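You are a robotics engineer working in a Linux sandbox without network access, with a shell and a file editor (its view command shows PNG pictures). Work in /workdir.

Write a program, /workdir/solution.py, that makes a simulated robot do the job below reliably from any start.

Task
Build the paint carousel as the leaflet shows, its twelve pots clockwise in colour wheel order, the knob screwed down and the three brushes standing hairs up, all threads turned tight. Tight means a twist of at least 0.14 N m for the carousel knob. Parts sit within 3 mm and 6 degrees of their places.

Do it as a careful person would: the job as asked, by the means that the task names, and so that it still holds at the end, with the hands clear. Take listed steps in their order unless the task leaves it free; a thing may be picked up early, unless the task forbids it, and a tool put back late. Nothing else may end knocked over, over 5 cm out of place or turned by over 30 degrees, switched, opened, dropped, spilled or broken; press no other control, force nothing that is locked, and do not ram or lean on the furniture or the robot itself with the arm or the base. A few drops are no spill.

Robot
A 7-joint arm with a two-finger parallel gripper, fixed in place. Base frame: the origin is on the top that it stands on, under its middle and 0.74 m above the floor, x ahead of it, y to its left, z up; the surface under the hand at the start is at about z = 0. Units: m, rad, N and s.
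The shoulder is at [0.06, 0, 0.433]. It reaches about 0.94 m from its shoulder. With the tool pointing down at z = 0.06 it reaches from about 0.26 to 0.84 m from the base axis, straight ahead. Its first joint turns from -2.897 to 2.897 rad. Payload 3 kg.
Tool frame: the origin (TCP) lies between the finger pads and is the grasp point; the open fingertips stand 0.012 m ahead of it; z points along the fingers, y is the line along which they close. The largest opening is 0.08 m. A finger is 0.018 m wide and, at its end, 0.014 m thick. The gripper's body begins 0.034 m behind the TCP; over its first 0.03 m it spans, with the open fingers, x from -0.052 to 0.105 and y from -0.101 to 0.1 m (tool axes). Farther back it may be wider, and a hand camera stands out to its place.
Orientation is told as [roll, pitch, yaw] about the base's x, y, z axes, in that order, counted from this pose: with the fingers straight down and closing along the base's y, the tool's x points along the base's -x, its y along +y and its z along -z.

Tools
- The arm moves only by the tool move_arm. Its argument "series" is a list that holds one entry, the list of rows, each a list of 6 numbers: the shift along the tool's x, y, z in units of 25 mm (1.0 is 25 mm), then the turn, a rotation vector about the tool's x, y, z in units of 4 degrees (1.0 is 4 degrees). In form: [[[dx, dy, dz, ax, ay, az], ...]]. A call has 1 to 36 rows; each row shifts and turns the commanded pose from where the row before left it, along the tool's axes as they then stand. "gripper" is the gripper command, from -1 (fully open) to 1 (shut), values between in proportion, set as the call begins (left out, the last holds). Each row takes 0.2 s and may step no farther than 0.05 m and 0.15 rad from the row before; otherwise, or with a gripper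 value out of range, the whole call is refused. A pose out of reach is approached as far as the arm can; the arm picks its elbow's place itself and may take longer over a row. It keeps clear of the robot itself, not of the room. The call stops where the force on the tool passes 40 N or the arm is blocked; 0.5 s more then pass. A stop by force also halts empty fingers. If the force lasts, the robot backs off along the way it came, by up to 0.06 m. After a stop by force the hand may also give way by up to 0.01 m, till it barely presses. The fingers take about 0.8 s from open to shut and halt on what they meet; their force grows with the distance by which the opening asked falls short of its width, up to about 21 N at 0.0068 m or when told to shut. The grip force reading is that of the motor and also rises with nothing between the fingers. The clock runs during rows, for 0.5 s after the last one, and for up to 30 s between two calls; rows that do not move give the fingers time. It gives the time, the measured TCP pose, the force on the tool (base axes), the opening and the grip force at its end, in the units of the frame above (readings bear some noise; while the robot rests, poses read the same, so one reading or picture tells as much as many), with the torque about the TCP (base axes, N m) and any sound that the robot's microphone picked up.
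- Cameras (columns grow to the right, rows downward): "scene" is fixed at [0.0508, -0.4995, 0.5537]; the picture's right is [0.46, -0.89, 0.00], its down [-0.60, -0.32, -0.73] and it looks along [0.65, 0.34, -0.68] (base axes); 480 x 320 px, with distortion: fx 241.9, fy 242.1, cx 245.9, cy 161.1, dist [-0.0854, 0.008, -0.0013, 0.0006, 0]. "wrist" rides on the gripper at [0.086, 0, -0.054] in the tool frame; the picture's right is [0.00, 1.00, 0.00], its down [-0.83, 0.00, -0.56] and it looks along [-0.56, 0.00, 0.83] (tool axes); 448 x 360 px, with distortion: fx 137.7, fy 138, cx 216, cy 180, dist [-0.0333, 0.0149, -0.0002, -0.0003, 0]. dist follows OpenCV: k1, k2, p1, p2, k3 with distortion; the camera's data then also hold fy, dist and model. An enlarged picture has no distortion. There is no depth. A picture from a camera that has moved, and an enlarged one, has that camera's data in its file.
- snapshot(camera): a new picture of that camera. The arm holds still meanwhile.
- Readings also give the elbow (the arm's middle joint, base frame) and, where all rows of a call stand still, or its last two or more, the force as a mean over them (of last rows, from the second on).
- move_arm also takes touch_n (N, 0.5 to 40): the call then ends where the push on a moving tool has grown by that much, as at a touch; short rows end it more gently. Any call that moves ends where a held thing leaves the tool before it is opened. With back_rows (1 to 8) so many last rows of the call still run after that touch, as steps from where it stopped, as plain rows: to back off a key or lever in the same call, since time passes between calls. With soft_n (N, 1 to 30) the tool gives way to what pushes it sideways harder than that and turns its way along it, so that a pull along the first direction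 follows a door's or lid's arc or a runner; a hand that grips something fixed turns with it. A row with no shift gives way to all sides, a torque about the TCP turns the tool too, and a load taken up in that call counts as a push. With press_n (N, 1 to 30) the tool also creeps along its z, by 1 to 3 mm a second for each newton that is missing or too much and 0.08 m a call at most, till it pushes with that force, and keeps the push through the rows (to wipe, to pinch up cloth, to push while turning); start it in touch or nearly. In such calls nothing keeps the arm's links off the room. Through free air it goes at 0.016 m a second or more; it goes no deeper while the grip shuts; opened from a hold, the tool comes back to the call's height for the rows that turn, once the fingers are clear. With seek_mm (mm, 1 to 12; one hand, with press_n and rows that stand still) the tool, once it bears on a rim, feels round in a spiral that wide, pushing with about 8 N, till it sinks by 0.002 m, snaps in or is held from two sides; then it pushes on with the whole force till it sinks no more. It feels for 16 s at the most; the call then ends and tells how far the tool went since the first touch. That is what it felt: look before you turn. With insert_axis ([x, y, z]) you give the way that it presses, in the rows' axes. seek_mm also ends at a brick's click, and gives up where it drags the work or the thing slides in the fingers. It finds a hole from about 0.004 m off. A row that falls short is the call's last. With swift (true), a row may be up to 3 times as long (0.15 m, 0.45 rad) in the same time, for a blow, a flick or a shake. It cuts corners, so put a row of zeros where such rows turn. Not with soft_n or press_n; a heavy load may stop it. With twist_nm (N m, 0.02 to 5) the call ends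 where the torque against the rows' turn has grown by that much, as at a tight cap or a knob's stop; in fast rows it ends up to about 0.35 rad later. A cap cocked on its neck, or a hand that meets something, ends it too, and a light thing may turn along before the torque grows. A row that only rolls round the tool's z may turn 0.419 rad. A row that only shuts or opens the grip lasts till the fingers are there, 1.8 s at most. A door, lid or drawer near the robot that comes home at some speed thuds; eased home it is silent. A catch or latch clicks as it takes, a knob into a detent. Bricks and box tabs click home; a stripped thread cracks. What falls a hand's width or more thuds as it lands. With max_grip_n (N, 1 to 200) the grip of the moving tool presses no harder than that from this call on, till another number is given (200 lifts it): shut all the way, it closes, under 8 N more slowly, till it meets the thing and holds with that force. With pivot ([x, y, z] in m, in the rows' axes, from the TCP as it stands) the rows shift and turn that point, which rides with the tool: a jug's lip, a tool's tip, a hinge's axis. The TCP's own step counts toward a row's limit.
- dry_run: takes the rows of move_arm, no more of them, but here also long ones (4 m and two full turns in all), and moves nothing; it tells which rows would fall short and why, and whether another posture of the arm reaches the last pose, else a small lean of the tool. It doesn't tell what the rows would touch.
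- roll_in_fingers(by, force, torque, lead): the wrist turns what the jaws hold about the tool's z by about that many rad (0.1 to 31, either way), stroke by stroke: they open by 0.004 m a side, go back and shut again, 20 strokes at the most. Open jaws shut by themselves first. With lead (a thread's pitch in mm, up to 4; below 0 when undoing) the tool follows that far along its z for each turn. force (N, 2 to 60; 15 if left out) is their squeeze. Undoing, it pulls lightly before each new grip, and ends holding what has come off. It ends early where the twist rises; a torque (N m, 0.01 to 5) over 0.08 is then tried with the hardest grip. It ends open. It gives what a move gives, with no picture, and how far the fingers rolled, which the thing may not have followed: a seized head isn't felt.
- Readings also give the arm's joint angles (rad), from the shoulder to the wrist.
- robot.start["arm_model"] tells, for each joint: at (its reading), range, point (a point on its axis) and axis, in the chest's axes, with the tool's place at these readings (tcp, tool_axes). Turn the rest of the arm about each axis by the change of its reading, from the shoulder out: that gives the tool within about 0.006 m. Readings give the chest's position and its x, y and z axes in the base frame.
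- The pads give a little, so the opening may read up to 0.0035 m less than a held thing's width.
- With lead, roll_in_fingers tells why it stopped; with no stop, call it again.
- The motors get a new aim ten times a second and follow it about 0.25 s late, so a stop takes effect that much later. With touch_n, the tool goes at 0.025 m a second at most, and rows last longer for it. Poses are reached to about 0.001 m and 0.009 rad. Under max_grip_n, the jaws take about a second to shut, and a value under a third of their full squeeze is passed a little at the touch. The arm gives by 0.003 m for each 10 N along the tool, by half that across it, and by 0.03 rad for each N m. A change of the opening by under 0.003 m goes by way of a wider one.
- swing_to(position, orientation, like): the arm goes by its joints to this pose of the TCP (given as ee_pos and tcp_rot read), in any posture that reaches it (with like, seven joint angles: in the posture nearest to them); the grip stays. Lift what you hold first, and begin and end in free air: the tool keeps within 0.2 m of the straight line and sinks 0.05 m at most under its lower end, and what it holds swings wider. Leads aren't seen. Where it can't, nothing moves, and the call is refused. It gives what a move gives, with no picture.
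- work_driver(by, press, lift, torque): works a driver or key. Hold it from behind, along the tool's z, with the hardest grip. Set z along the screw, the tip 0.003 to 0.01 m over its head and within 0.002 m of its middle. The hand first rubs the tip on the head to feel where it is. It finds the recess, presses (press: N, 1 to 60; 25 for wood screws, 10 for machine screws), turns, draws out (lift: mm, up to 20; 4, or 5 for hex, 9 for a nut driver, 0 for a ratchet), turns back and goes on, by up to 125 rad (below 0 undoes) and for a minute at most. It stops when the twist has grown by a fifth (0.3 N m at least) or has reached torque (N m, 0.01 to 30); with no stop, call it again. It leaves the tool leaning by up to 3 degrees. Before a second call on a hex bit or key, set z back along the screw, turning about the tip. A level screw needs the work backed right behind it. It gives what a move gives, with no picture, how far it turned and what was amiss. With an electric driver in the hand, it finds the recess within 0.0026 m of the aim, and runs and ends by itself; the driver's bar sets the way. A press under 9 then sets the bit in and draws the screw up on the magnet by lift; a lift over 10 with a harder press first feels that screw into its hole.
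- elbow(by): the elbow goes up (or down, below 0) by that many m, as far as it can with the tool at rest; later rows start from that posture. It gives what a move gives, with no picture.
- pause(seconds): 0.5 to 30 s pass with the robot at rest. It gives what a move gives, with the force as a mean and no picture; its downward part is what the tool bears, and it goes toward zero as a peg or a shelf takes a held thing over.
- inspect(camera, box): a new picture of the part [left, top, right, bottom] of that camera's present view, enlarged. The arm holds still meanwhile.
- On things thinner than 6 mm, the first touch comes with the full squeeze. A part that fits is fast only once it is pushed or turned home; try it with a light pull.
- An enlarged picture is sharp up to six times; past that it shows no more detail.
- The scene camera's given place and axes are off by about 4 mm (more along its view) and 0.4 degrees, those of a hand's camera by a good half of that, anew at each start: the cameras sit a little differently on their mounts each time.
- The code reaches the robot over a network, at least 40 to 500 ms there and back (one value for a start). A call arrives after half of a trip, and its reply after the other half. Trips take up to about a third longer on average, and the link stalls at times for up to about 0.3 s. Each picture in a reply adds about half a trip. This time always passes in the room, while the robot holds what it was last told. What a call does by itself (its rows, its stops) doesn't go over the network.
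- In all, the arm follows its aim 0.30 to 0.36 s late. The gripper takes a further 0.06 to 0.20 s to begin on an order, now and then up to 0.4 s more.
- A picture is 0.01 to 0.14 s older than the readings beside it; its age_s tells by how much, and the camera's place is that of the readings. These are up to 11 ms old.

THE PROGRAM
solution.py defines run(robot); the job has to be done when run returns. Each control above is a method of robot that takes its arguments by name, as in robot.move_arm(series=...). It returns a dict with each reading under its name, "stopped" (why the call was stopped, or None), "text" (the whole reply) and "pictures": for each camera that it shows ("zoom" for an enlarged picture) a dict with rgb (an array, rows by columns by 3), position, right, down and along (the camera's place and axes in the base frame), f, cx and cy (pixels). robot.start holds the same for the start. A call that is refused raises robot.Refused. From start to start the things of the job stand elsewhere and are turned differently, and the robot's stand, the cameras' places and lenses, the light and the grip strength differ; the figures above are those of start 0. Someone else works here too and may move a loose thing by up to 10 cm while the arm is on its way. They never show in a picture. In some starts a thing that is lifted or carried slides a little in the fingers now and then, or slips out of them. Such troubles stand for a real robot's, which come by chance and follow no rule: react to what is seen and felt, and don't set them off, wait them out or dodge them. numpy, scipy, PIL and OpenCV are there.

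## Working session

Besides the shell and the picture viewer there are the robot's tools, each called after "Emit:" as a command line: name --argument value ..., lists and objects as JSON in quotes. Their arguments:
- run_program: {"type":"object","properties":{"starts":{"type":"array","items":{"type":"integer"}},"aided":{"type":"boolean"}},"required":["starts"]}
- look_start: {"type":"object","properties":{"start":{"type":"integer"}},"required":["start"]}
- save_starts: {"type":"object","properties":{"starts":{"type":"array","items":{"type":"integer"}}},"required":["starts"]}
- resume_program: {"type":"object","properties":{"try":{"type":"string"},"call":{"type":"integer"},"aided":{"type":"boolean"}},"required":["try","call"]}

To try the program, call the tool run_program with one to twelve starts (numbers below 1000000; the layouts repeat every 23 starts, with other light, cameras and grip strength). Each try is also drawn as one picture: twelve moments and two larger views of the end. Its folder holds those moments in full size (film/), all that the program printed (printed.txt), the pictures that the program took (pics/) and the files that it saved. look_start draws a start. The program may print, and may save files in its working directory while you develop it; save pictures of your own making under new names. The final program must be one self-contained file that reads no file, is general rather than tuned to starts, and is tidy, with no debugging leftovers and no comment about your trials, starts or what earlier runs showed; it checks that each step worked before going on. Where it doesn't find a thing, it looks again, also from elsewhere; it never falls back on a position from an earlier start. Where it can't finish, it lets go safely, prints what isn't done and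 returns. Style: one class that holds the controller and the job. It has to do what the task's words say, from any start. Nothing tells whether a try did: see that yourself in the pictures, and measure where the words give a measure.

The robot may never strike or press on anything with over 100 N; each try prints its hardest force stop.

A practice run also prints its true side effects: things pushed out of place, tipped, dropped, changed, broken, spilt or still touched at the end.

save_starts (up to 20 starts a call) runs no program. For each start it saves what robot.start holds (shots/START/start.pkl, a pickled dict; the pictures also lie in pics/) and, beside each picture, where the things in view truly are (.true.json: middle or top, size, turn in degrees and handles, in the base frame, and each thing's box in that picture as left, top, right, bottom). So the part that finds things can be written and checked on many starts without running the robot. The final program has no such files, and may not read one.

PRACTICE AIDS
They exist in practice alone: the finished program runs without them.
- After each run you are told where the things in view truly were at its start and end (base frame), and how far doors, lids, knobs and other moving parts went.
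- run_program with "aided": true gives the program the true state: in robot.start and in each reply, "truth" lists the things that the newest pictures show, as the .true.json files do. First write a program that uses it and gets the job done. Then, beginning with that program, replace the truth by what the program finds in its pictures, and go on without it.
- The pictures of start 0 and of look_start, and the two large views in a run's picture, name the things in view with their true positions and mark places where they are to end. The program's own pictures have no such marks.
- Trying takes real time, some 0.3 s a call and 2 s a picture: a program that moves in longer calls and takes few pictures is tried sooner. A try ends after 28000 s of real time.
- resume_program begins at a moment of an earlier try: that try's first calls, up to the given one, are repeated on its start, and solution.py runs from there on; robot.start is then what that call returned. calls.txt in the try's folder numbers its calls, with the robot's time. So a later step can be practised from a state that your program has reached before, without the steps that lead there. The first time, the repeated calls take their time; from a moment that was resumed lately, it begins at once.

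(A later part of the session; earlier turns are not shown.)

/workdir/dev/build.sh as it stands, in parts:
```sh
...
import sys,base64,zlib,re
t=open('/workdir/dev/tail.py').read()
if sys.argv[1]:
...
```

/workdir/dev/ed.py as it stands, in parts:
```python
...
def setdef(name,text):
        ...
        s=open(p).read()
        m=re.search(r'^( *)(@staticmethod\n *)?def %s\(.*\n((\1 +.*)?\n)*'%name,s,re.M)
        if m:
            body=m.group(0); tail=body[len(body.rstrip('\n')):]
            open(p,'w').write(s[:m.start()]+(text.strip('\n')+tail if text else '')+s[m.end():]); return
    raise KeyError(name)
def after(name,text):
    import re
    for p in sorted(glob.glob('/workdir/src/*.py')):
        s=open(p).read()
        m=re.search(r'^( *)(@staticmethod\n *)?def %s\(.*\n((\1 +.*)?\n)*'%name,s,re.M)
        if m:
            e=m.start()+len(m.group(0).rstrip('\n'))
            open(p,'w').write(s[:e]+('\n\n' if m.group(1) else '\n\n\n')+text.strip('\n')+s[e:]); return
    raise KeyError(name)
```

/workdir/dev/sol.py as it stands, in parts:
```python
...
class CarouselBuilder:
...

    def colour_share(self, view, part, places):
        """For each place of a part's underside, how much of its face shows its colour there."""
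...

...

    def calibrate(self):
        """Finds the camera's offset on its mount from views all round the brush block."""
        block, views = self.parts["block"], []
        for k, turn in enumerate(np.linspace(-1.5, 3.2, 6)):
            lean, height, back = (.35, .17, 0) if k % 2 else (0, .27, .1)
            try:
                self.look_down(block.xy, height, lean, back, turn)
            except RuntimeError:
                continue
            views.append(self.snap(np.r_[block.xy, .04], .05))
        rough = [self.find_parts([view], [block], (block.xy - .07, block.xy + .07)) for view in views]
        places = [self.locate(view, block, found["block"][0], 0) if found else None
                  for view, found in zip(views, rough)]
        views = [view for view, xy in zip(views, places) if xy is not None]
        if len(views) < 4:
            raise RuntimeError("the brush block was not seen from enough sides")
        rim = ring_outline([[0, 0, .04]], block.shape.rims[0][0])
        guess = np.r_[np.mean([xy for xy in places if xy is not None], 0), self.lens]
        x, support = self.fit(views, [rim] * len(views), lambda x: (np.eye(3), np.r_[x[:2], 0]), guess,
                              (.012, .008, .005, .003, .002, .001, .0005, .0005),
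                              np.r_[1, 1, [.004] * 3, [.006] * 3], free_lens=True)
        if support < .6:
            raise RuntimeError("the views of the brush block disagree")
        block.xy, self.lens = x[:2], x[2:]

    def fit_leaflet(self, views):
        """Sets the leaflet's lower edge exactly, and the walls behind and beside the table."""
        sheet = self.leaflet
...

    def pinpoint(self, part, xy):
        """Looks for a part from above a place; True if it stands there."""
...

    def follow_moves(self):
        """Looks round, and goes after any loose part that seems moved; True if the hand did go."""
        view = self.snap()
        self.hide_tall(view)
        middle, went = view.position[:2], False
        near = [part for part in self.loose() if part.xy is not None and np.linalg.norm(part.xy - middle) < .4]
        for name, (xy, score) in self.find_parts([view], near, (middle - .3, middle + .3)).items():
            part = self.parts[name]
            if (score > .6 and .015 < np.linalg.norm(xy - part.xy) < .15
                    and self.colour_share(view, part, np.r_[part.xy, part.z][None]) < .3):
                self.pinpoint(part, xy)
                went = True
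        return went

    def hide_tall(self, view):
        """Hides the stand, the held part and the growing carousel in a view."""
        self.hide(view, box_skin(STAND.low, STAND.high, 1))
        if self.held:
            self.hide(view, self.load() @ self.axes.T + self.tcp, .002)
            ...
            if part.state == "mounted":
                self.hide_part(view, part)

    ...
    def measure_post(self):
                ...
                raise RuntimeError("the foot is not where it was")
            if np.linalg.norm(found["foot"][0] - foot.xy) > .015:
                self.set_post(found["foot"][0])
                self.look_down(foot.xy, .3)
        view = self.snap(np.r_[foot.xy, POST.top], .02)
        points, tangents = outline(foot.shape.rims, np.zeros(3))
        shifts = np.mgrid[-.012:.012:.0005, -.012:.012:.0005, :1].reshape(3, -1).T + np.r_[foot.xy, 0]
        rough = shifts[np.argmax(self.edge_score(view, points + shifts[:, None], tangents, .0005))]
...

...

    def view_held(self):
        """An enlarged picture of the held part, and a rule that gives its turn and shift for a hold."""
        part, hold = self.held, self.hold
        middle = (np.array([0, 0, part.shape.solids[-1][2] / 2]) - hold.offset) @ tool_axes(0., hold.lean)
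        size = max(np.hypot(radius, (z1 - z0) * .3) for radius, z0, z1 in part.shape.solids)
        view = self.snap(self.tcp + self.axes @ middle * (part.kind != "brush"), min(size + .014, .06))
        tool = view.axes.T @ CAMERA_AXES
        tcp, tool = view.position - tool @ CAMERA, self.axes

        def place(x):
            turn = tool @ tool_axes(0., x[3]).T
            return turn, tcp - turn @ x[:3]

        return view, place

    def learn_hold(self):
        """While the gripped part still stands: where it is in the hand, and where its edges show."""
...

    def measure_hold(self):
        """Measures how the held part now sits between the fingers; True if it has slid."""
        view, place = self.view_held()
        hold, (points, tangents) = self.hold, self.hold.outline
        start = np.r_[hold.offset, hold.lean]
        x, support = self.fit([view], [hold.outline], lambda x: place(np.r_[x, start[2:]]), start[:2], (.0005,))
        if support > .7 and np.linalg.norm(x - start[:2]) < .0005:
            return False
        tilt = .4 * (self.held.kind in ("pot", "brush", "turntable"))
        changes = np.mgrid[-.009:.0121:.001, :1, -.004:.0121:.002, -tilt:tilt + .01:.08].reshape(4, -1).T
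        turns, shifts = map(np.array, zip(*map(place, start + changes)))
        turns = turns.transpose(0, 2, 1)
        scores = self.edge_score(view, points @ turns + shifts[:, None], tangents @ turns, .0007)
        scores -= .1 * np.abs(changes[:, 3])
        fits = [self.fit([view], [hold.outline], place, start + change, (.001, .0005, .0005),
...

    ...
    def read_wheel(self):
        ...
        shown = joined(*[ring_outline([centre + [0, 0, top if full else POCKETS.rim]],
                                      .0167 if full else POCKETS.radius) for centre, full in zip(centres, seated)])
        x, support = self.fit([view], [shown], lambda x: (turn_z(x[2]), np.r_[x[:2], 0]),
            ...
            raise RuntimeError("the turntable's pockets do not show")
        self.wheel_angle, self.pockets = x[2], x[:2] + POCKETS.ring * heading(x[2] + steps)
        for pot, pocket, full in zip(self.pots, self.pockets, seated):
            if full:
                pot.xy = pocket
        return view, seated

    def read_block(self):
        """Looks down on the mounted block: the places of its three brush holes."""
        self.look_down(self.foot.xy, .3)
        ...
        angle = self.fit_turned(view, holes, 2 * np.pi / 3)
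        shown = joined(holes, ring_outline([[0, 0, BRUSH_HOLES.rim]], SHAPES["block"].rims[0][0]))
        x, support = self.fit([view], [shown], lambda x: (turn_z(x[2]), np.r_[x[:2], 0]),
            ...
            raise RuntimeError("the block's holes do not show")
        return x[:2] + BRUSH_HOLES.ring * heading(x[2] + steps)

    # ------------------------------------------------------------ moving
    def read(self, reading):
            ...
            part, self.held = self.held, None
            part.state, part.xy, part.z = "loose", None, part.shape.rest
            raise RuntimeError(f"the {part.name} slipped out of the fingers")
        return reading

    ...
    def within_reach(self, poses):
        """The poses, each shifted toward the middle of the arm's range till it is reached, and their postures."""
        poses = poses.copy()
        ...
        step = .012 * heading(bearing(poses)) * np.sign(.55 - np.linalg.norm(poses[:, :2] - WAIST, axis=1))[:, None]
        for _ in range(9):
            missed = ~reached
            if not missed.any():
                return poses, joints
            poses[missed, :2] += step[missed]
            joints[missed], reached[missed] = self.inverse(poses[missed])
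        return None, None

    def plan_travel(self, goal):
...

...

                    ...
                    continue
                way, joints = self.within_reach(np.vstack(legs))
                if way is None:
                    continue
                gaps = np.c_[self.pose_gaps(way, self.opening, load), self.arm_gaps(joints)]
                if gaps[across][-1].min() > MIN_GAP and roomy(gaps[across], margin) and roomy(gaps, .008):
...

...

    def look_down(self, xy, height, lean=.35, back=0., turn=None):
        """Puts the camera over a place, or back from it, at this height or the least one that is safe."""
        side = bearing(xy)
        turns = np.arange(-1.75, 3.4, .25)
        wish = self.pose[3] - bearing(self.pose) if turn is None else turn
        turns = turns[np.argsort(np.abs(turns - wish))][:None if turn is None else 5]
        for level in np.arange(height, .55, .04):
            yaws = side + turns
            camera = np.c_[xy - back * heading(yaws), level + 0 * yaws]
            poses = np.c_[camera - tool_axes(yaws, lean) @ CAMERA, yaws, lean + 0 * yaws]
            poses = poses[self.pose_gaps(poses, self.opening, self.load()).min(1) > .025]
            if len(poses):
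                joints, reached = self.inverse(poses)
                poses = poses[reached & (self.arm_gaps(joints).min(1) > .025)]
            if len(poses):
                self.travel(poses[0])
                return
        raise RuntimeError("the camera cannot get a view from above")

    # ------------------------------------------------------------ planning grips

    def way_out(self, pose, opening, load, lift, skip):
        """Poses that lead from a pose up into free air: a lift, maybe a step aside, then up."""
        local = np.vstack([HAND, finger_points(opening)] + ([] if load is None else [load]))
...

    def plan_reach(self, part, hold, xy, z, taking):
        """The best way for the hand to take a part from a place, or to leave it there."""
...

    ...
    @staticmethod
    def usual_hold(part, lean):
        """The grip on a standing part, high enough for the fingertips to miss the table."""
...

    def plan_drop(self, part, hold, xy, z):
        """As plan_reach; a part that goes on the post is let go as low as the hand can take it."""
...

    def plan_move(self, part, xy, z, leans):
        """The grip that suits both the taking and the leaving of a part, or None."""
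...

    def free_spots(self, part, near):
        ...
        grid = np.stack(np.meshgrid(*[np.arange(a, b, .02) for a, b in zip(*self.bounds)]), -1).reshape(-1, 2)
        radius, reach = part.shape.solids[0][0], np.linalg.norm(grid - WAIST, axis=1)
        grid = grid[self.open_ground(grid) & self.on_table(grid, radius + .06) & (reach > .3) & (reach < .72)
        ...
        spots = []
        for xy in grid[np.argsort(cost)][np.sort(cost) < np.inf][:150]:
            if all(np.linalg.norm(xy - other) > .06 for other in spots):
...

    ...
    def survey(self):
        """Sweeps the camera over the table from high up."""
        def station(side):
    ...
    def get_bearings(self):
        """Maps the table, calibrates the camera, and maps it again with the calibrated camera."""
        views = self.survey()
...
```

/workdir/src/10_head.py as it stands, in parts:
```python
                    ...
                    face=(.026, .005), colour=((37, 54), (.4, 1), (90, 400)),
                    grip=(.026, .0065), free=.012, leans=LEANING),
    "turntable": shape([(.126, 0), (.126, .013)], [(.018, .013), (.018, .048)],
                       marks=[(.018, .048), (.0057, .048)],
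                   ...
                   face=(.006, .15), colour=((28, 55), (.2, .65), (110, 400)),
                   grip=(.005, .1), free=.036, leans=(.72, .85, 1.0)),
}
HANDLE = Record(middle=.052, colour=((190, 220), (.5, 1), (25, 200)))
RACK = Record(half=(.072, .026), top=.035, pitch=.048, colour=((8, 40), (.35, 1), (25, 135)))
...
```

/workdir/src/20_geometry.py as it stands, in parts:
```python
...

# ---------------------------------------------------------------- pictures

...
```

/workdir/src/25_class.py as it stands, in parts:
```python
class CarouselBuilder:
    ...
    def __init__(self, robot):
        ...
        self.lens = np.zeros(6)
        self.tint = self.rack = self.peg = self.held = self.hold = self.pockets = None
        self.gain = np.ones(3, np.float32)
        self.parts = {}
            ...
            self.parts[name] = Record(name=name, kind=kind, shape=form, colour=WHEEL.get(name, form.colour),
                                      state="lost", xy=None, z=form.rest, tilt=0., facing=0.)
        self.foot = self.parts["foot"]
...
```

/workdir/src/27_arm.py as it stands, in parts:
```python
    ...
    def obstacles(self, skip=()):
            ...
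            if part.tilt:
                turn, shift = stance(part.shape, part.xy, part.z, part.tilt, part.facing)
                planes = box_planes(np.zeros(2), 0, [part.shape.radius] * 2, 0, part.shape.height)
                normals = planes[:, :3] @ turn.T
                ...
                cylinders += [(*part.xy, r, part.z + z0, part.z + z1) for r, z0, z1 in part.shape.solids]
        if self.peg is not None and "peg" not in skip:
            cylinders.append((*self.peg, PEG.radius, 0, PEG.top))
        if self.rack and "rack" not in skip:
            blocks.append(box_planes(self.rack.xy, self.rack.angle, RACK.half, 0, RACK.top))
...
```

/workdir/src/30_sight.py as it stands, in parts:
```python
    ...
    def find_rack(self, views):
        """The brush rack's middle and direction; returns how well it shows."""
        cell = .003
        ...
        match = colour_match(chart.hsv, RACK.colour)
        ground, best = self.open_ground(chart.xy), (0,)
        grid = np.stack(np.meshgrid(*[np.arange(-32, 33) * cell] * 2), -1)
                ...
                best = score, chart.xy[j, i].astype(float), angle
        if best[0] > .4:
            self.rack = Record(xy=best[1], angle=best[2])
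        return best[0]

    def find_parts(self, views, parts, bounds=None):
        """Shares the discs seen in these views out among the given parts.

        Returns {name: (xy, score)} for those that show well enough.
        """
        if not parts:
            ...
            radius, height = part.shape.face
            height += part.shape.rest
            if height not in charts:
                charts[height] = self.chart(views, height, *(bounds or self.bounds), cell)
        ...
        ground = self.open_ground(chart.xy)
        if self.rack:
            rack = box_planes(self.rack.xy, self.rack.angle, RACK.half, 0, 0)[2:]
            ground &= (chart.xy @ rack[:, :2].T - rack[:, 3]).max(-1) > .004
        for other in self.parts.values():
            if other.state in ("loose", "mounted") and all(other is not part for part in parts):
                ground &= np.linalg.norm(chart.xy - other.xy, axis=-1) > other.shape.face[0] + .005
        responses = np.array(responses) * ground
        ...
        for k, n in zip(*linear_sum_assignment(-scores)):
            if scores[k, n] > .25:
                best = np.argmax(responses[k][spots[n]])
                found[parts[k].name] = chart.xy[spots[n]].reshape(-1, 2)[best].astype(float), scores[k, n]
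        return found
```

```bash
cd /workdir; cat > /tmp/e.py <<'E'
import sys; sys.path.insert(0,'/workdir/dev')
from ed import *
rep('''        for other in self.parts.values():
            if other.state in ("loose", "mounted") and all(other is not part for part in parts):
''','''        known = ("loose",) if parts[0].kind == "foot" else ("loose", "mounted")
        for other in self.parts.values():
            if other.state in known and all(other is not part for part in parts):
''')
rep('''"""The brush rack's middle and direction; returns how well it shows."""''','''"""Finds the brush rack, and with it the brushes that have not left it."""''')
rep('''        if best[0] > .4:
            self.rack = Record(xy=best[1], angle=best[2])
        return best[0]
''','''        score, xy, angle = best
        if score < .4 or self.rack and np.linalg.norm(xy - self.rack.xy) < .01:
            return
        if self.rack:
            angle = self.rack.angle + wrap(2 * (angle - self.rack.angle)) / 2
        self.rack = Record(xy=xy, angle=angle)
        for k, brush in enumerate(self.brushes):
            brush.home = xy + (k - 1) * RACK.pitch * heading(angle)
            if not brush.handled:
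                brush.xy, brush.state = brush.home, "loose"
''')
rep("ground, best = self.open_ground(chart.xy), (0,)","ground, best = self.open_ground(chart.xy), (0, None, None)")
rep('''state="lost", xy=None, z=form.rest, tilt=0., facing=0.)''','''state="lost", xy=None, z=form.rest, tilt=0., facing=0., home=None, handled=False)''')
rep("self.tint = self.rack = self.peg = self.held","self.tint = self.rack = self.held")
rep('''        if self.peg is not None and "peg" not in skip:
            cylinders.append((*self.peg, PEG.radius, 0, PEG.top))
''','''        if self.parts["washer"].home is not None:
            cylinders.append((*self.parts["washer"].home, PEG.radius, 0, PEG.top))
''')
rep('''if self.rack and "rack" not in skip:''','''if self.rack:''')
rep("grip=(.026, .0065), free=.012","grip=(.026, .0065), free=.016")
rep("grip=(.005, .1), free=.036","grip=(.005, .1), free=.04")
after('find_parts','''
    def blobs(self, views, part, height, bounds, cell=.002):
        """Middles and long directions of the patches that have a part's colour, the likeliest first."""
        chart, form = self.chart(views, height, *bounds, cell), part.shape
        colour = HANDLE.colour if part.kind == "brush" else part.colour
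        mask = np.uint8((colour_match(chart.hsv, colour) > .5) & self.on_table(chart.xy))
        mask = cv2.morphologyEx(mask, cv2.MORPH_OPEN, np.ones((int(.004 / cell) | 1,) * 2))
        gap = int(min(form.height / 2, .024) / cell) | 1
        count, labels = cv2.connectedComponents(cv2.morphologyEx(mask, cv2.MORPH_CLOSE, np.ones((gap, gap))))
        found = []
        for label in range(1, count):
            points = chart.xy[labels == label].astype(float)
            share = len(points) * cell**2 / (form.radius * max(1.4 * form.height, 3 * form.radius))
            if .2 < share < 6:
                middle, long_axis = points.mean(0), np.linalg.eigh(np.cov(points.T))[1][:, 1]
                cost = abs(np.log(share)) + (0 if part.xy is None else 3 * np.linalg.norm(middle - part.xy))
                found.append(Record(xy=middle, angle=np.arctan2(*long_axis[::-1]), cost=cost))
        return sorted(found, key=lambda blob: blob.cost)
''')
setdef('snap','''
    def snap(self, points=None, margin=0.):
        """A wrist picture, enlarged about these points and a margin round them, or of the whole view."""
        size, optics = np.array([448, 360]), self.optics
        low, half = np.zeros(2), size / 2
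        if points is not None:
            local = ((np.atleast_2d(points) - self.tcp) @ self.axes - CAMERA) @ CAMERA_AXES.T
            depth = np.maximum(local[:, 2:], .02)
            pixels = local[:, :2] / depth * optics["f"] + [optics["cx"], optics["cy"]]
            room = margin * np.linalg.norm(local, axis=1, keepdims=True) / depth**2 * optics["f"]
            first, last = np.clip((pixels - room).min(0), 0, size), np.clip((pixels + room).max(0), 0, size)
            half = size / 2 * np.clip(((last - first) / size).max(), 1 / 6, 1)
            low = np.clip((first + last) / 2 - half, 0, size - 2 * half)
        box = [int(round(edge)) for edge in (*low, *(low + 2 * half))]
        return self.make_view(self.robot.inspect(camera="wrist", box=box)["pictures"]["zoom"])
''')
setdef('colour_share','''
    def colour_share(self, view, part, turn, shifts):
        """For each shift of a part, how much of its upper side shows the part's colour there."""
        form, up, colour = part.shape, turn[2], part.colour
        if abs(up[2]) > (.99 if part.kind == "brush" else .7):
            patch = np.vstack([circle([0, 0, form.face[1] * (up[2] > 0)], form.face[0] * share,
                                      np.arange(count) * 2 * np.pi / count) for share, count in ((.5, 8), (.8, 16))])
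        else:
            length, colour = (HANDLE.length, HANDLE.colour) if part.kind == "brush" else (form.height, colour)
            patch = np.vstack([circle([0, 0, z], form.grip[0], np.arctan2(up[1], up[0]) + np.array([-.5, 0, .5]))
                               for z in length * np.array([.06, .12, .3, .5, .7, .78, .86, .94])])
        pixels = np.float32(self.project(view, shifts[:, None] + patch @ turn.T))
        match = colour_match(cv2.cvtColor(view.rgb, cv2.COLOR_RGB2HSV), colour)
        match, visible = (cv2.remap(layer, pixels, None, cv2.INTER_NEAREST) for layer in (match, view.clear))
        return (match * visible).sum(1) / np.maximum(visible.sum(1), 10)

    def outline_in(self, view, part):
        """A part's outline in a view, in its own frame; of a standing brush, the upper end alone."""
        turn, shift = part_frame(part)
        points, tangents = outline(part.shape, (self.eye(view)[0] - shift) @ turn)
        shown = points[:, 2] >= (.08 if part.kind == "brush" and not part.tilt else -1)
        return points[shown], tangents[shown]

    def slide_onto(self, views, part, window):
        """The part, shifted within a window to where edges and colour fit it best, with that score."""
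        turn, shift = part_frame(part)
        steps = np.mgrid[-window:window:21j, -window:window:21j, :1].reshape(3, -1).T
        scores = 1
        for view in views:
            points, tangents = self.outline_in(view, part)
            colour = self.colour_share(view, part, turn, shift + steps)
            scores *= (colour > .3) * np.minimum(colour, .8) * self.edge_score(
                view, points @ turn.T + (shift + steps)[:, None], tangents @ turn.T, window / 10)
        return changed(part, xy=part.xy + steps[np.argmax(scores), :2], score=scores.max())

    def fit_part(self, views, part, reach, free):
        """The part as it best meets the edges, with its support; unless free, height and tilt are kept."""
        form, (turn, shift) = part.shape, part_frame(part)
        half = np.array([0, 0, form.height / 2])

        def place(x):
            turned = Rotation.from_rotvec(x[3:]).as_matrix() @ turn
            return turned, shift + turn @ half + x[:3] - turned @ half

        spread = [1, 1, .001, .03, .03, .03] if free else [1, 1, 1e-7, 1e-6, 1e-6, .05 if part.tilt else 1e-6]
        x, support = self.fit(views, [self.outline_in(view, part) for view in views], place, np.zeros(6),
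                              (reach,) * (1 + 2 * free) + (.001, .0005), spread)
        turned, moved = place(x)
        found = changed(part, xy=part.xy + x[:2], facing=np.arctan2(turned[1, 2], turned[0, 2]), score=support)
        if free:
            tilt = np.arccos(turned[2, 2].clip(-1, 1))
            z = moved[2] - stance(form, found.xy, 0, tilt)[1][2]
            square = round(tilt / (np.pi / 2)) * np.pi / 2
            found.tilt = square if abs(tilt - square) * max(form.radius, form.height / 2) < .002 else tilt
            found.z = part.z if z < part.z + .003 else z
        return found
''')
setdef('locate','''
    def locate(self, views, guesses, window=.012, free=False):
        """The best of some guesses at how a part stands or lies, made exact; None if none shows."""
        guesses = sorted((self.slide_onto(views, guess, window) for guess in guesses), key=lambda guess: -guess.score)
        found = [self.fit_part(views, guess, max(window / 8, .0015), free) for guess in guesses[:6] if guess.score > 0]
        return max((part for part in found if part.score > .35), key=lambda part: part.score, default=None)

    @staticmethod
    def adopt(part, found):
        """Takes a measured place as the part's own."""
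        part.xy, part.z, part.tilt, part.facing, part.state = found.xy, found.z, found.tilt, found.facing, "loose"
        if part.z == part.shape.rest > 0 and not part.tilt:
            part.home = part.xy
''')
setdef('sharpen','''
    def sharpen(self, views, part):
        """The part as measured in the view that shows it best."""
        def quality(view):
            point = np.r_[part.xy, part.shape.face[1]]
            column, row = np.int32(self.project(view, point))
            shown = 0 <= row < len(view.clear) and 0 <= column < view.clear.shape[1] and view.clear[row, column]
            return shown * view.f / np.linalg.norm(point - view.position)**3

        return part.kind != "foot" and self.locate([max(views, key=quality)], [part]) or part
''')
setdef('calibrate','''
    def calibrate(self):
        """Finds the camera's offset on its mount from views all round the brush block."""
        block, views, places = self.parts["block"], [], []
        for k, turn in enumerate(np.linspace(-1.5, 3.2, 6)):
            lean, height, back = (.35, .17, 0) if k % 2 else (0, .27, .1)
            try:
                self.look_down(block.xy, height, lean, back, turn)
            except RuntimeError:
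                continue
            view = self.snap(np.r_[block.xy, .04], .05)
            rough = self.find_parts([view], [block], (block.xy - .07, block.xy + .07))
            found = rough and self.locate([view], [changed(block, xy=rough["block"])])
            if found:
                views.append(view)
                places.append(found.xy)
        if len(views) < 4:
            raise RuntimeError("the brush block was not seen from enough sides")
        rim = ring_outline([[0, 0, block.shape.height]], block.shape.radius)
        x, support = self.fit(views, [rim] * len(views), lambda x: (np.eye(3), np.r_[x[:2], 0]),
                              np.r_[np.mean(places, 0), self.lens],
                              (.012, .008, .005, .003, .002, .001, .0005, .0005),
                              np.r_[1, 1, [.004] * 3, [.006] * 3], free_lens=True)
        if support < .6:
            raise RuntimeError("the views of the brush block disagree")
        block.xy, self.lens = x[:2], x[2:]
''')
rep("found[parts[k].name] = chart.xy[spots[n]].reshape(-1, 2)[best].astype(float), scores[k, n]","found[parts[k].name] = chart.xy[spots[n]].reshape(-1, 2)[best].astype(float)")
rep("if scores[k, n] > .25:","if scores[k, n] > least:")
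rep("def find_parts(self, views, parts, bounds=None):","def find_parts(self, views, parts, bounds=None, least=.25):")
rep('''        """Shares the discs seen in these views out among the given parts.

        Returns {name: (xy, score)} for those that show well enough.
        """''','''        """Shares the discs seen in these views out among standing parts: {name: xy} of those that show."""''')
rep("            height += part.shape.rest\n","            height += part.z\n")
setdef('pinpoint','')
setdef('follow_moves','''
    def follow_moves(self):
        """Looks round, and goes after any standing part that seems moved; True if the hand did go."""
        view = self.snap()
        self.hide_tall(view)
        middle, went = view.position[:2], False
        near = [part for part in self.standing() if np.linalg.norm(part.xy - middle) < .4 and part.z < .02]
        for name, xy in self.find_parts([view], near, (middle - .3, middle + .3), .6).items():
            part = self.parts[name]
            if (.015 < np.linalg.norm(xy - part.xy) < .15
                    and self.colour_share(view, part, np.eye(3), np.r_[part.xy, part.z][None]) < .3):
                self.look_down(xy, .3)
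                close = self.snap(np.r_[xy, part.z], part.shape.radius + .05)
                self.hide_tall(close)
                self.adopt(part, self.locate([close], [changed(part, xy=xy)], .024) or part)
                went = True
        return went
''')
setdef('hide_part','''
    def hide_part(self, view, part, above=-1.):
        """Hides those pieces of a part that reach above a height."""
        turn, shift = part_frame(part)
        for radius, z0, z1 in part.shape.solids:
            points = ring_outline([[0, 0, z0], [0, 0, z1]], radius + .002)[0] @ turn.T + shift
            if points[:, 2].max() > above:
                self.hide(view, points)

    def hide_others(self, view, part):
        """Hides all that is known, bar one part and the broad discs that it may lie on."""
        sheet = self.leaflet
        self.hide(view, box_skin(STAND.low, STAND.high, 1))
        self.hide(view, np.array([[*sheet.middle + side * sheet.half * sheet.along + up * LEAFLET.run * sheet.back,
                                   up * LEAFLET.top] for side in (-1, 1) for up in (0, 1)]))
        for other in self.parts.values():
            if other.state in ("loose", "mounted") and other is not part:
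                self.hide_part(view, other, {"foot": .03, "turntable": other.z + .02}.get(other.kind, -1.))
''')
rep('''            if np.linalg.norm(found["foot"][0] - foot.xy) > .015:
                self.set_post(found["foot"][0])''','''            if np.linalg.norm(found["foot"] - foot.xy) > .015:
                self.set_post(found["foot"])''')
rep('''        points, tangents = outline(foot.shape.rims, np.zeros(3))
''','''        points, tangents = joined(*[ring_outline([[0, 0, z]], radius) for radius, z in foot.shape.marks])
''')
setdef('view_held','''
    def view_held(self):
        """An enlarged picture of the held part, and a rule that gives its turn and shift for a hold."""
        part = self.held
        core = np.linalg.norm(skin(part.shape)[:, :2], axis=1) < .05
        view = self.snap(self.load()[core] @ self.axes.T + self.tcp, .006 if part.kind == "brush" else .009)
        tool = view.axes.T @ CAMERA_AXES
        tcp, tool = view.position - tool @ CAMERA, self.axes

        def place(x):
            turn = tool @ tool_axes(0., x[3]).T
            return turn, tcp - turn @ x[:3]

        return view, place
''')
setdef('learn_hold','''
    def learn_hold(self, resting):
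        """Finds where a freshly gripped part is in the hand, and where exactly its edges show.

        While it still rests on something, its height and tilt are known.
        """
        view, place = self.view_held()
        hold, (eye, axes) = self.hold, self.eye(view)
        x = np.r_[hold.offset, hold.lean]
        for _ in range(1 if resting else 2):
            turn, shift = place(x)
            points, tangents = outline(self.held.shape, (eye - shift) @ turn)
            if resting:
                level = np.abs([np.cos(hold.tilt), .3, np.sin(hold.tilt), 0])
                x, support = self.fit([view], [(points, tangents)], place, x, (.0015, .001, .0005),
                                      .001 * level + 1e-6)
            else:
                x, support = self.search_hold(view, place, (points, tangents), x)
        if support < .3:
            raise RuntimeError(f"the {self.held.name} does not sit properly in the hand")
        turn, shift = place(x)
        points = points @ turn.T + shift
        depth = (points - eye) @ axes[2] / view.f
        edge = self.edges(view, points, tangents @ turn.T, max(2., round(.0006 / depth.mean())))
        points += (edge.offsets * depth)[:, None] * edge.normals @ axes[:2]
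        self.hold = changed(hold, offset=x[:3], lean=x[3],
                            outline=(((points - shift) @ turn)[edge.weights > .5], tangents[edge.weights > .5]))

    def search_hold(self, view, place, shown, start):
        """The offset and lean, near a start, at which the held part's outline meets its edges; and the support."""
        tilt = .4 * (self.held.kind in ("pot", "brush", "turntable"))
        step = .025 if self.held.kind == "brush" else .08
        changes = np.mgrid[-.009:.0121:.001, :1, -.004:.0121:.002, -tilt:tilt + .01:step].reshape(4, -1).T
        turns, shifts = map(np.array, zip(*map(place, start + changes)))
        turns = turns.transpose(0, 2, 1)
        scores = self.edge_score(view, shown[0] @ turns + shifts[:, None], shown[1] @ turns, .0007)
        scores -= .15 * np.abs(changes[:, 3])
        fits = [self.fit([view], [shown], place, start + change, (.001, .0005, .0005),
                         spread=(.003, .0003, .001, .01 if tilt else 1e-4))
                for change in changes[np.argsort(-scores)[:5]]]
        return max(fits, key=lambda fit: fit[1] - .5 * abs(fit[0][3] - start[3]))
''')
setdef('measure_hold','''
    def measure_hold(self):
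        """Measures how the held part now sits between the fingers; True if it has slid."""
        view, place = self.view_held()
        start = np.r_[self.hold.offset, self.hold.lean]
        x, support = self.fit([view], [self.hold.outline], place, start, (.0005,), (1, 1, 1e-7, 1e-6))
        if support > .7 and np.linalg.norm(x - start) < .0005:
            return False
        x, support = self.search_hold(view, place, self.hold.outline, start)
        if support < .4:
            raise RuntimeError(f"the {self.held.name} does not sit properly in the hand")
        self.hold = changed(self.hold, offset=x[:3], lean=x[3])
        return np.linalg.norm((x - start) * [1, 1, 1, self.held.shape.height / 2]) > .0007
''')
rep('''        self.wheel_angle, self.pockets = x[2], x[:2] + POCKETS.ring * heading(x[2] + steps)
        for pot, pocket, full in zip(self.pots, self.pockets, seated):
            if full:
                pot.xy = pocket
        return view, seated
''','''        self.pockets = x[:2] + POCKETS.ring * heading(x[2] + steps)
        for k in np.flatnonzero(mounted):
            self.pots[k].xy, self.pots[k].state = self.pockets[k], "mounted" if seated[k] else "lost"
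''')
rep(".0167 if full else POCKETS.radius",".0165 if full else POCKETS.radius")
rep('''SHAPES["block"].rims[0][0]''','''SHAPES["block"].radius''')
after('stance','''
def part_frame(part):
    return stance(part.shape, part.xy, part.z, part.tilt, part.facing)
''')
rep("turn, shift = stance(part.shape, part.xy, part.z, part.tilt, part.facing)\n                planes","turn, shift = part_frame(part)\n                planes")
rep("HANDLE = Record(middle=.052,","HANDLE = Record(length=.1,")
E
python /tmp/e.py
cat > src/45_search.py <<'E'

    # ------------------------------------------------------------ looking for parts

    def survey(self, radius=.35):
        """Sweeps the camera over the table from high up."""
        def station(side):
            return np.r_[WAIST + radius * heading(side), .5, side, .08]

        self.follow(self.within_reach(self.line(self.pose, np.r_[self.tcp[:2], .44, self.pose[3:]]))[0])
        views = []
        for direction in (-1, 1):
            side = 0 if direction < 0 else .45
            while abs(side) < 1.9:
                if self.walls:
                    try:
                        self.travel(station(side))
                    except RuntimeError:
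                        break
                elif not self.follow(self.arc(self.pose, station(side), .04)):
                    break
                for box in ([0, 0, 448, 360], [122, 0, 310, 151], [142, 118, 290, 237]):
                    views.append(self.make_view(self.robot.inspect(camera="wrist", box=box)["pictures"]["zoom"]))
                green = is_table(views[-3].rgb[60:225])
                if (green[:, 250:] if direction > 0 else green[:, :182]).mean() < .04:
                    break
                side += direction * .45
        return views

    def find_all(self, views):
        """Finds the rack and all parts as they stand before the work begins."""
        self.rack = None
        for part in self.parts.values():
            part.state, part.xy = "lost", None
        self.find_rack(views)
        parts = [part for part in self.parts.values() if part.kind != "brush"]
        for large in (True, False):
            group = [part for part in parts if (part.shape.radius > .027) == large]
            for name, xy in self.find_parts(views, group).items():
                self.adopt(self.parts[name], self.sharpen(views, changed(self.parts[name], xy=xy)))

    def get_bearings(self, attempt):
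        """Maps the table, calibrates the camera, and maps it again with the calibrated camera."""
        views = self.survey((.35, .42)[attempt % 2])
        self.map_room(views)
        self.find_all(views)
        if "lost" in (self.foot.state, self.parts["block"].state) or not self.rack:
            raise RuntimeError("the foot, the brush block or the rack was not found")
        self.calibrate()
        self.map_room(views)
        self.fit_leaflet(views)
        self.find_all(views)

    def sits(self, part, xy, z):
        """Looks at a place from the side, if need be from two; True if the part stands there."""
        form, turn = part.shape, self.pose[3] - bearing(self.pose)
        for turn in (None, turn + (1.5 if turn < .8 else -1.5)):
            self.look_down(xy, z + form.height + .15 + form.radius / 2, 0, .12, turn)
            view = self.snap(np.r_[xy, z + form.face[1]], form.radius + .025)
            tolerance = .012 if part.kind == "brush" else .0025
            found = self.locate([view], [changed(part, xy=xy, z=z, tilt=0.)], tolerance + .004)
            if found and np.linalg.norm(found.xy - xy) < tolerance:
                return True
        return False

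    def floors(self, part, xy):
        """The heights at which a part may rest at a place."""
        away = np.linalg.norm(xy - self.foot.xy)
        if self.parts["turntable"].state == "mounted" and away < SHAPES["turntable"].radius:
            return [POCKETS.rim, POCKETS.floor]
        if away < self.foot.shape.radius:
            return [.012, .018]
        return sorted({0., part.shape.rest})

    def examine(self, part, xy):
        """Looks at a patch of a part's colour from above and from the side; True if it is that part."""
        form, floors, views = part.shape, self.floors(part, xy), []
        level, size = floors[0] + min(form.radius, form.height / 2), max(form.radius, form.height * .6) + .025
        for back, lean in ((0, .35), (.11, 0)):
            self.look_down(xy, level + .12 + size, lean, back)
            views.append(self.snap(np.r_[xy, level], size))
            self.hide_others(views[-1], part)
            if not back:
                blobs = self.blobs(views, changed(part, xy=xy), level, (xy - size, xy + size), .001)
                if not blobs:
                    return False
                xy = blobs[0].xy
        facings = blobs[0].angle + np.arange(24) * np.pi / 12
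        if part.kind == "brush":
            stances = [(tilt, facing) for tilt in (1.57, 1.4, 1.25, 1.1) for facing in facings[::12]]
            shift = (form.height - HANDLE.length) / 2
        else:
            stances, shift = [(0., 0.)] + [(np.pi / 2, facing) for facing in facings if form.height > form.radius], 0
            stances += [(np.pi, 0.)] * (part.kind == "knob")
        found = self.locate(views, [changed(part, xy=xy + shift * np.sin(tilt) * heading(facing), z=z, tilt=tilt,
                                            facing=facing) for tilt, facing in stances for z in floors], .012, True)
        if found:
            if form.printed and not found.tilt and self.face_is_blank(views[0], found):
                found.tilt = np.pi
            self.adopt(part, found)
        return bool(found)

    def face_is_blank(self, view, part):
        radius, height = part.shape.face
        face = np.vstack([circle([*part.xy, part.z + height], radius * share, np.arange(60) * np.pi / 30)
                          for share in np.linspace(.35, .8, 8)])
        shades = cv2.remap(view.rgb.sum(2), np.float32(self.project(view, face))[None], None, cv2.INTER_LINEAR)
        return np.mean(np.abs(np.log(shades / np.median(shades))) > .2) < .03

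    def find(self, part):
        """Looks for a lost part: where it may have settled, round its last place, then all over the table."""
        near = part.xy
        for xy, z, state in self.berths(part) if near is not None else ():
            if np.linalg.norm(xy - near) < .03 and self.sits(part, xy, z):
                self.adopt(part, changed(part, xy=xy, z=z, tilt=0.))
                part.state = state
                return
        for attempt in range(2 * (near is None), 4):
            if attempt < 2:
                self.look_down(near, .33, .35 * (1 - attempt), .12 * attempt, (None, 2.5)[attempt])
                views = [self.snap(), self.snap(np.r_[near, 0], .17)]
            else:
                views = self.survey((.35, .45)[attempt - 2])
            if part.kind == "brush":
                self.find_rack(views)
                if part.state != "lost":
                    return
            for view in views:
                self.hide_others(view, part)
            for blob in self.blobs(views, part, min(part.shape.radius, .02), self.bounds)[:4]:
                if self.examine(part, blob.xy):
                    return
        raise RuntimeError(f"the {part.name} is nowhere to be seen")

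    def berths(self, part):
        """The holes and pegs that a part can drop into or onto: (xy, z, the state it then has)."""
        places = [] if part.home is None else [(part.home, part.shape.rest, "loose")]
        if part.kind == "brush" and self.holes is not None:
            places += [(xy, BRUSH_HOLES.floor, "mounted") for xy in self.holes]
        elif part.kind == "pot" and self.pockets is not None:
            places.append((self.pockets[list(WHEEL).index(part.name)], POCKETS.floor, "mounted"))
        elif part.kind in SEATS and part.kind != "knob":
            places.append((self.foot.xy, SEATS[part.kind], "mounted"))
        return places
E
cat > /tmp/e.py <<'E'
import sys; sys.path.insert(0,'/workdir/dev')
from ed import *
rep("self.held = self.hold = self.pockets = None\n","self.held = self.hold = self.pockets = self.holes = None\n        self.walls = []\n")
rep('''"""Looks down on the mounted block: the places of its three brush holes."""''','''"""Looks down on the mounted block and finds its empty brush holes."""''')
rep('''        return x[:2] + BRUSH_HOLES.ring * heading(x[2] + steps)
''','''        self.holes = [xy for xy in x[:2] + BRUSH_HOLES.ring * heading(x[2] + steps)
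                      if all(np.linalg.norm(xy - brush.xy) > .015 for brush in self.brushes if brush.state == "mounted")]
''')
rep('''            part.state, part.xy, part.z = "loose", None, part.shape.rest
''','''            part.state, part.xy = "lost", self.tcp[:2]
''')
rep('''        for _ in range(9):
            missed = ~reached
            if not missed.any():
                return poses, joints
            poses[missed, :2] += step[missed]
            joints[missed], reached[missed] = self.inverse(poses[missed])
        return None, None
''','''        for count in range(1, 10):
            missed = np.flatnonzero(~reached)
            if len(missed):
                shifted = poses[missed] + np.c_[count * step[missed], np.zeros((len(missed), 3))]
                postures, better = self.inverse(shifted)
                poses[missed[better]], joints[missed[better]], reached[missed] = shifted[better], postures[better], better
        return poses, joints, reached
''')
rep('''"""The poses, each shifted toward the middle of the arm's range till it is reached, and their postures."""''','''"""As inverse, after shifting the poses that it misses toward the middle of the arm's range."""''')
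rep('''                way, joints = self.within_reach(np.vstack(legs))
                if way is None:
                    continue
''','''                way, joints, reached = self.within_reach(np.vstack(legs))
                if not reached[across.start + 3 if margin < .01 else 0:].all():
                    continue
''')
setdef('look_down','''
    def look_down(self, xy, height, lean=.35, back=0., turn=None):
        """Puts the camera over a place, or back from it, at this height or as near to that as is safe."""
        side = bearing(xy)
        turns = np.arange(-1.75, 3.4, .25)
        wish = self.pose[3] - bearing(self.pose) if turn is None else turn
        yaws = side + turns[np.argsort(np.abs(turns - wish))][:None if turn is None else 5]
        inward = heading(side) * np.sign(.55 - np.linalg.norm(xy - WAIST))
        options = sorted(((rise, shift) for rise in np.arange(0, .55 - height, .04) for shift in (0, .04, .08, .12)),
                         key=lambda option: option[0] + 2 * option[1])
        for rise, shift in options:
            camera = np.c_[xy + shift * inward - back * heading(yaws), height + rise + 0 * yaws]
            poses = np.c_[camera - tool_axes(yaws, lean) @ CAMERA, yaws, lean + 0 * yaws]
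            ahead = np.arctan2(np.sum((xy - camera[:, :2]) * heading(yaws), 1), min(height - .04, .15) + rise)
            poses = poses[(ahead + lean < .8) & (self.pose_gaps(poses, self.opening, self.load()).min(1) > .025)]
            if len(poses):
                joints, reached = self.inverse(poses)
                poses = poses[reached & (self.arm_gaps(joints).min(1) > .025)]
            if len(poses):
                self.travel(poses[0])
                return
        raise RuntimeError("the camera cannot get a view from above")
''')
setdef('plan_reach','''
    def plan_reach(self, part, hold, xy, z):
        """The best way for the hand to take a part from a place, or to leave it there; None if there is none."""
        form, skip, side = part.shape, [part.name], bearing(xy)
        opening, load = self.jaw_opening(part), self.load_points(part, hold)
        turns = np.arange(-1.85, 3.5, np.radians(5)) if hold.yaw is None else .8 + wrap(hold.yaw - side - .8)
        poses = grip_poses(form, hold, xy, z, side + turns)
        if abs(poses[0, 4]) > 1.65:
            return None
        gaps = self.pose_gaps(poses, opening, skip=skip)
        poses, gaps = poses[gaps.min(1) > MIN_GAP], gaps[gaps.min(1) > MIN_GAP]
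        if not len(poses):
            return None
        joints, reached = self.inverse(poses)
        gaps = np.c_[gaps, self.arm_gaps(joints).min(1)]
        slack = np.minimum(joints - self.model["range"][:, 0], self.model["range"][:, 1] - joints).min(1)
        costs = ((np.maximum(.018 - gaps, 0) / .01)**2).sum(1) + np.maximum(.35 - slack, 0) * 3
        costs += .05 * np.abs(poses[:, 3] - side - self.pose[3] + bearing(self.pose)) + .1 * np.abs(joints[:, 4])
        usable = np.flatnonzero(reached & (gaps.min(1) > MIN_GAP))
        on_post = z > .02 and np.linalg.norm(xy - self.foot.xy) < .025
        lift = POST.top + .012 - z if on_post else max(form.free, .02 * (z > .02))
        clear = max(lift, (load @ tool_axes(0., poses[0, 4]).T)[:, 2].max() + .017)
        for k in usable[np.argsort(costs[usable])][:12]:
            full = self.way_out(poses[k], 2 * form.grip[0], load, lift, skip)
            empty = full and self.way_out(poses[k], opening, None, clear, skip)
            if empty:
                joints, reached = self.inverse(np.array([*full, *empty]))
                if reached.all() and self.arm_gaps(joints).min() > MIN_GAP:
                    return Record(pose=poses[k], full=full, empty=empty, hold=hold, xy=xy, z=z, cost=costs[k])
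        return None
''')
setdef('usual_hold','''
    @staticmethod
    def holds(part, leans):
        """The grips on a part as it stands or lies, best first, high enough for the fingertips."""
        form, floor = part.shape, part.z * (part.z > .02)
        options = [(lean, 0., None) for lean in leans]
        if part.tilt:
            options = [(lean, sign * part.tilt, None if part.tilt == np.pi else part.facing + np.pi * (sign < 0))
                       for sign in (1, -1) for lean in (.85, .72, .45, .25, 0, -.25, -.45, -.55)]
            options.sort(key=lambda option: abs(option[0] - option[1]))
        for lean, tilt, yaw in options:
            turn, shift = stance(form, np.zeros(2), part.z, tilt)
            point = np.array([0, 0, form.grip[1] if np.cos(tilt) > -.5 else form.height - form.grip[1]])
            height = (shift + turn @ point)[2] - floor
            thin = height < .008
            tip = .012 * np.cos(lean) + .0095 * abs(np.sin(lean)) + (.0008 if thin else .0025)
            rise = max(tip - height, .004 * (tilt == np.pi / 2 or tilt == -np.pi / 2))
            if not thin or abs(lean) < (.5 if tilt else .1):
                yield Record(offset=point + rise * turn[2], lean=lean - tilt, tilt=tilt, yaw=yaw)
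''')
setdef('plan_drop','''
    def plan_drop(self, part, hold, xy, z, tilt=0.):
        """The way to leave a part at a place, let go as low as the hand can take it; or None."""
        hold = changed(hold, tilt=tilt, yaw=None)
        tips = (finger_points(0) @ tool_axes(0., hold.lean + tilt).T)[:, 2].min()
        lowest = max(z, .001 - tips - grip_poses(part.shape, hold, xy, 0, 0)[0, 2])
        highest = POST.shoulder - .008 if z > .02 and part.kind in SEATS else .01 * (z == 0)
        for height in np.arange(lowest, max(highest, lowest + .001), .004):
            plan = self.plan_reach(part, hold, xy, height)
            if plan:
                plan.cost += (height - z) * (60 if z else 300)
                return plan
        return None

    def plan_rest(self, part, hold, spots):
        """The way to leave a part at one of these spots: standing if it can be done, else lying."""
        tilts = (0., .2, -.2, .35, -.35) * (part.kind != "brush") + (np.pi / 2, -np.pi / 2)
        for tilt in tilts:
            for xy in spots:
                plan = self.plan_drop(part, hold, xy, 0, tilt)
                if plan:
                    plan.cost += 6 * abs(tilt)
                    return plan
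        return None
''')
setdef('plan_move','''
    def plan_move(self, part, leans, plan_leaving):
        """The way to take a part with the grip that also suits its leaving; or None."""
        best = None
        for rank, hold in enumerate(self.holds(part, leans)):
            if best and best[0] < .4 * rank:
                break
            take = self.plan_reach(part, hold, part.xy, part.z)
            leave = take and plan_leaving(hold)
            if leave and (best is None or take.cost + leave.cost + .4 * rank < best[0]):
                best = take.cost + leave.cost + .4 * rank, take
        return best and best[1]
''')
rep("radius, reach = part.shape.solids[0][0], np.linalg.norm","radius, reach = max(part.shape.radius, part.shape.height / 2), np.linalg.norm")
rep("for xy in grid[np.argsort(cost)][np.sort(cost) < np.inf][:150]:","for xy in grid[np.argsort(cost)][:150]:")
E
python /tmp/e.py
```

```text
(no output)
```

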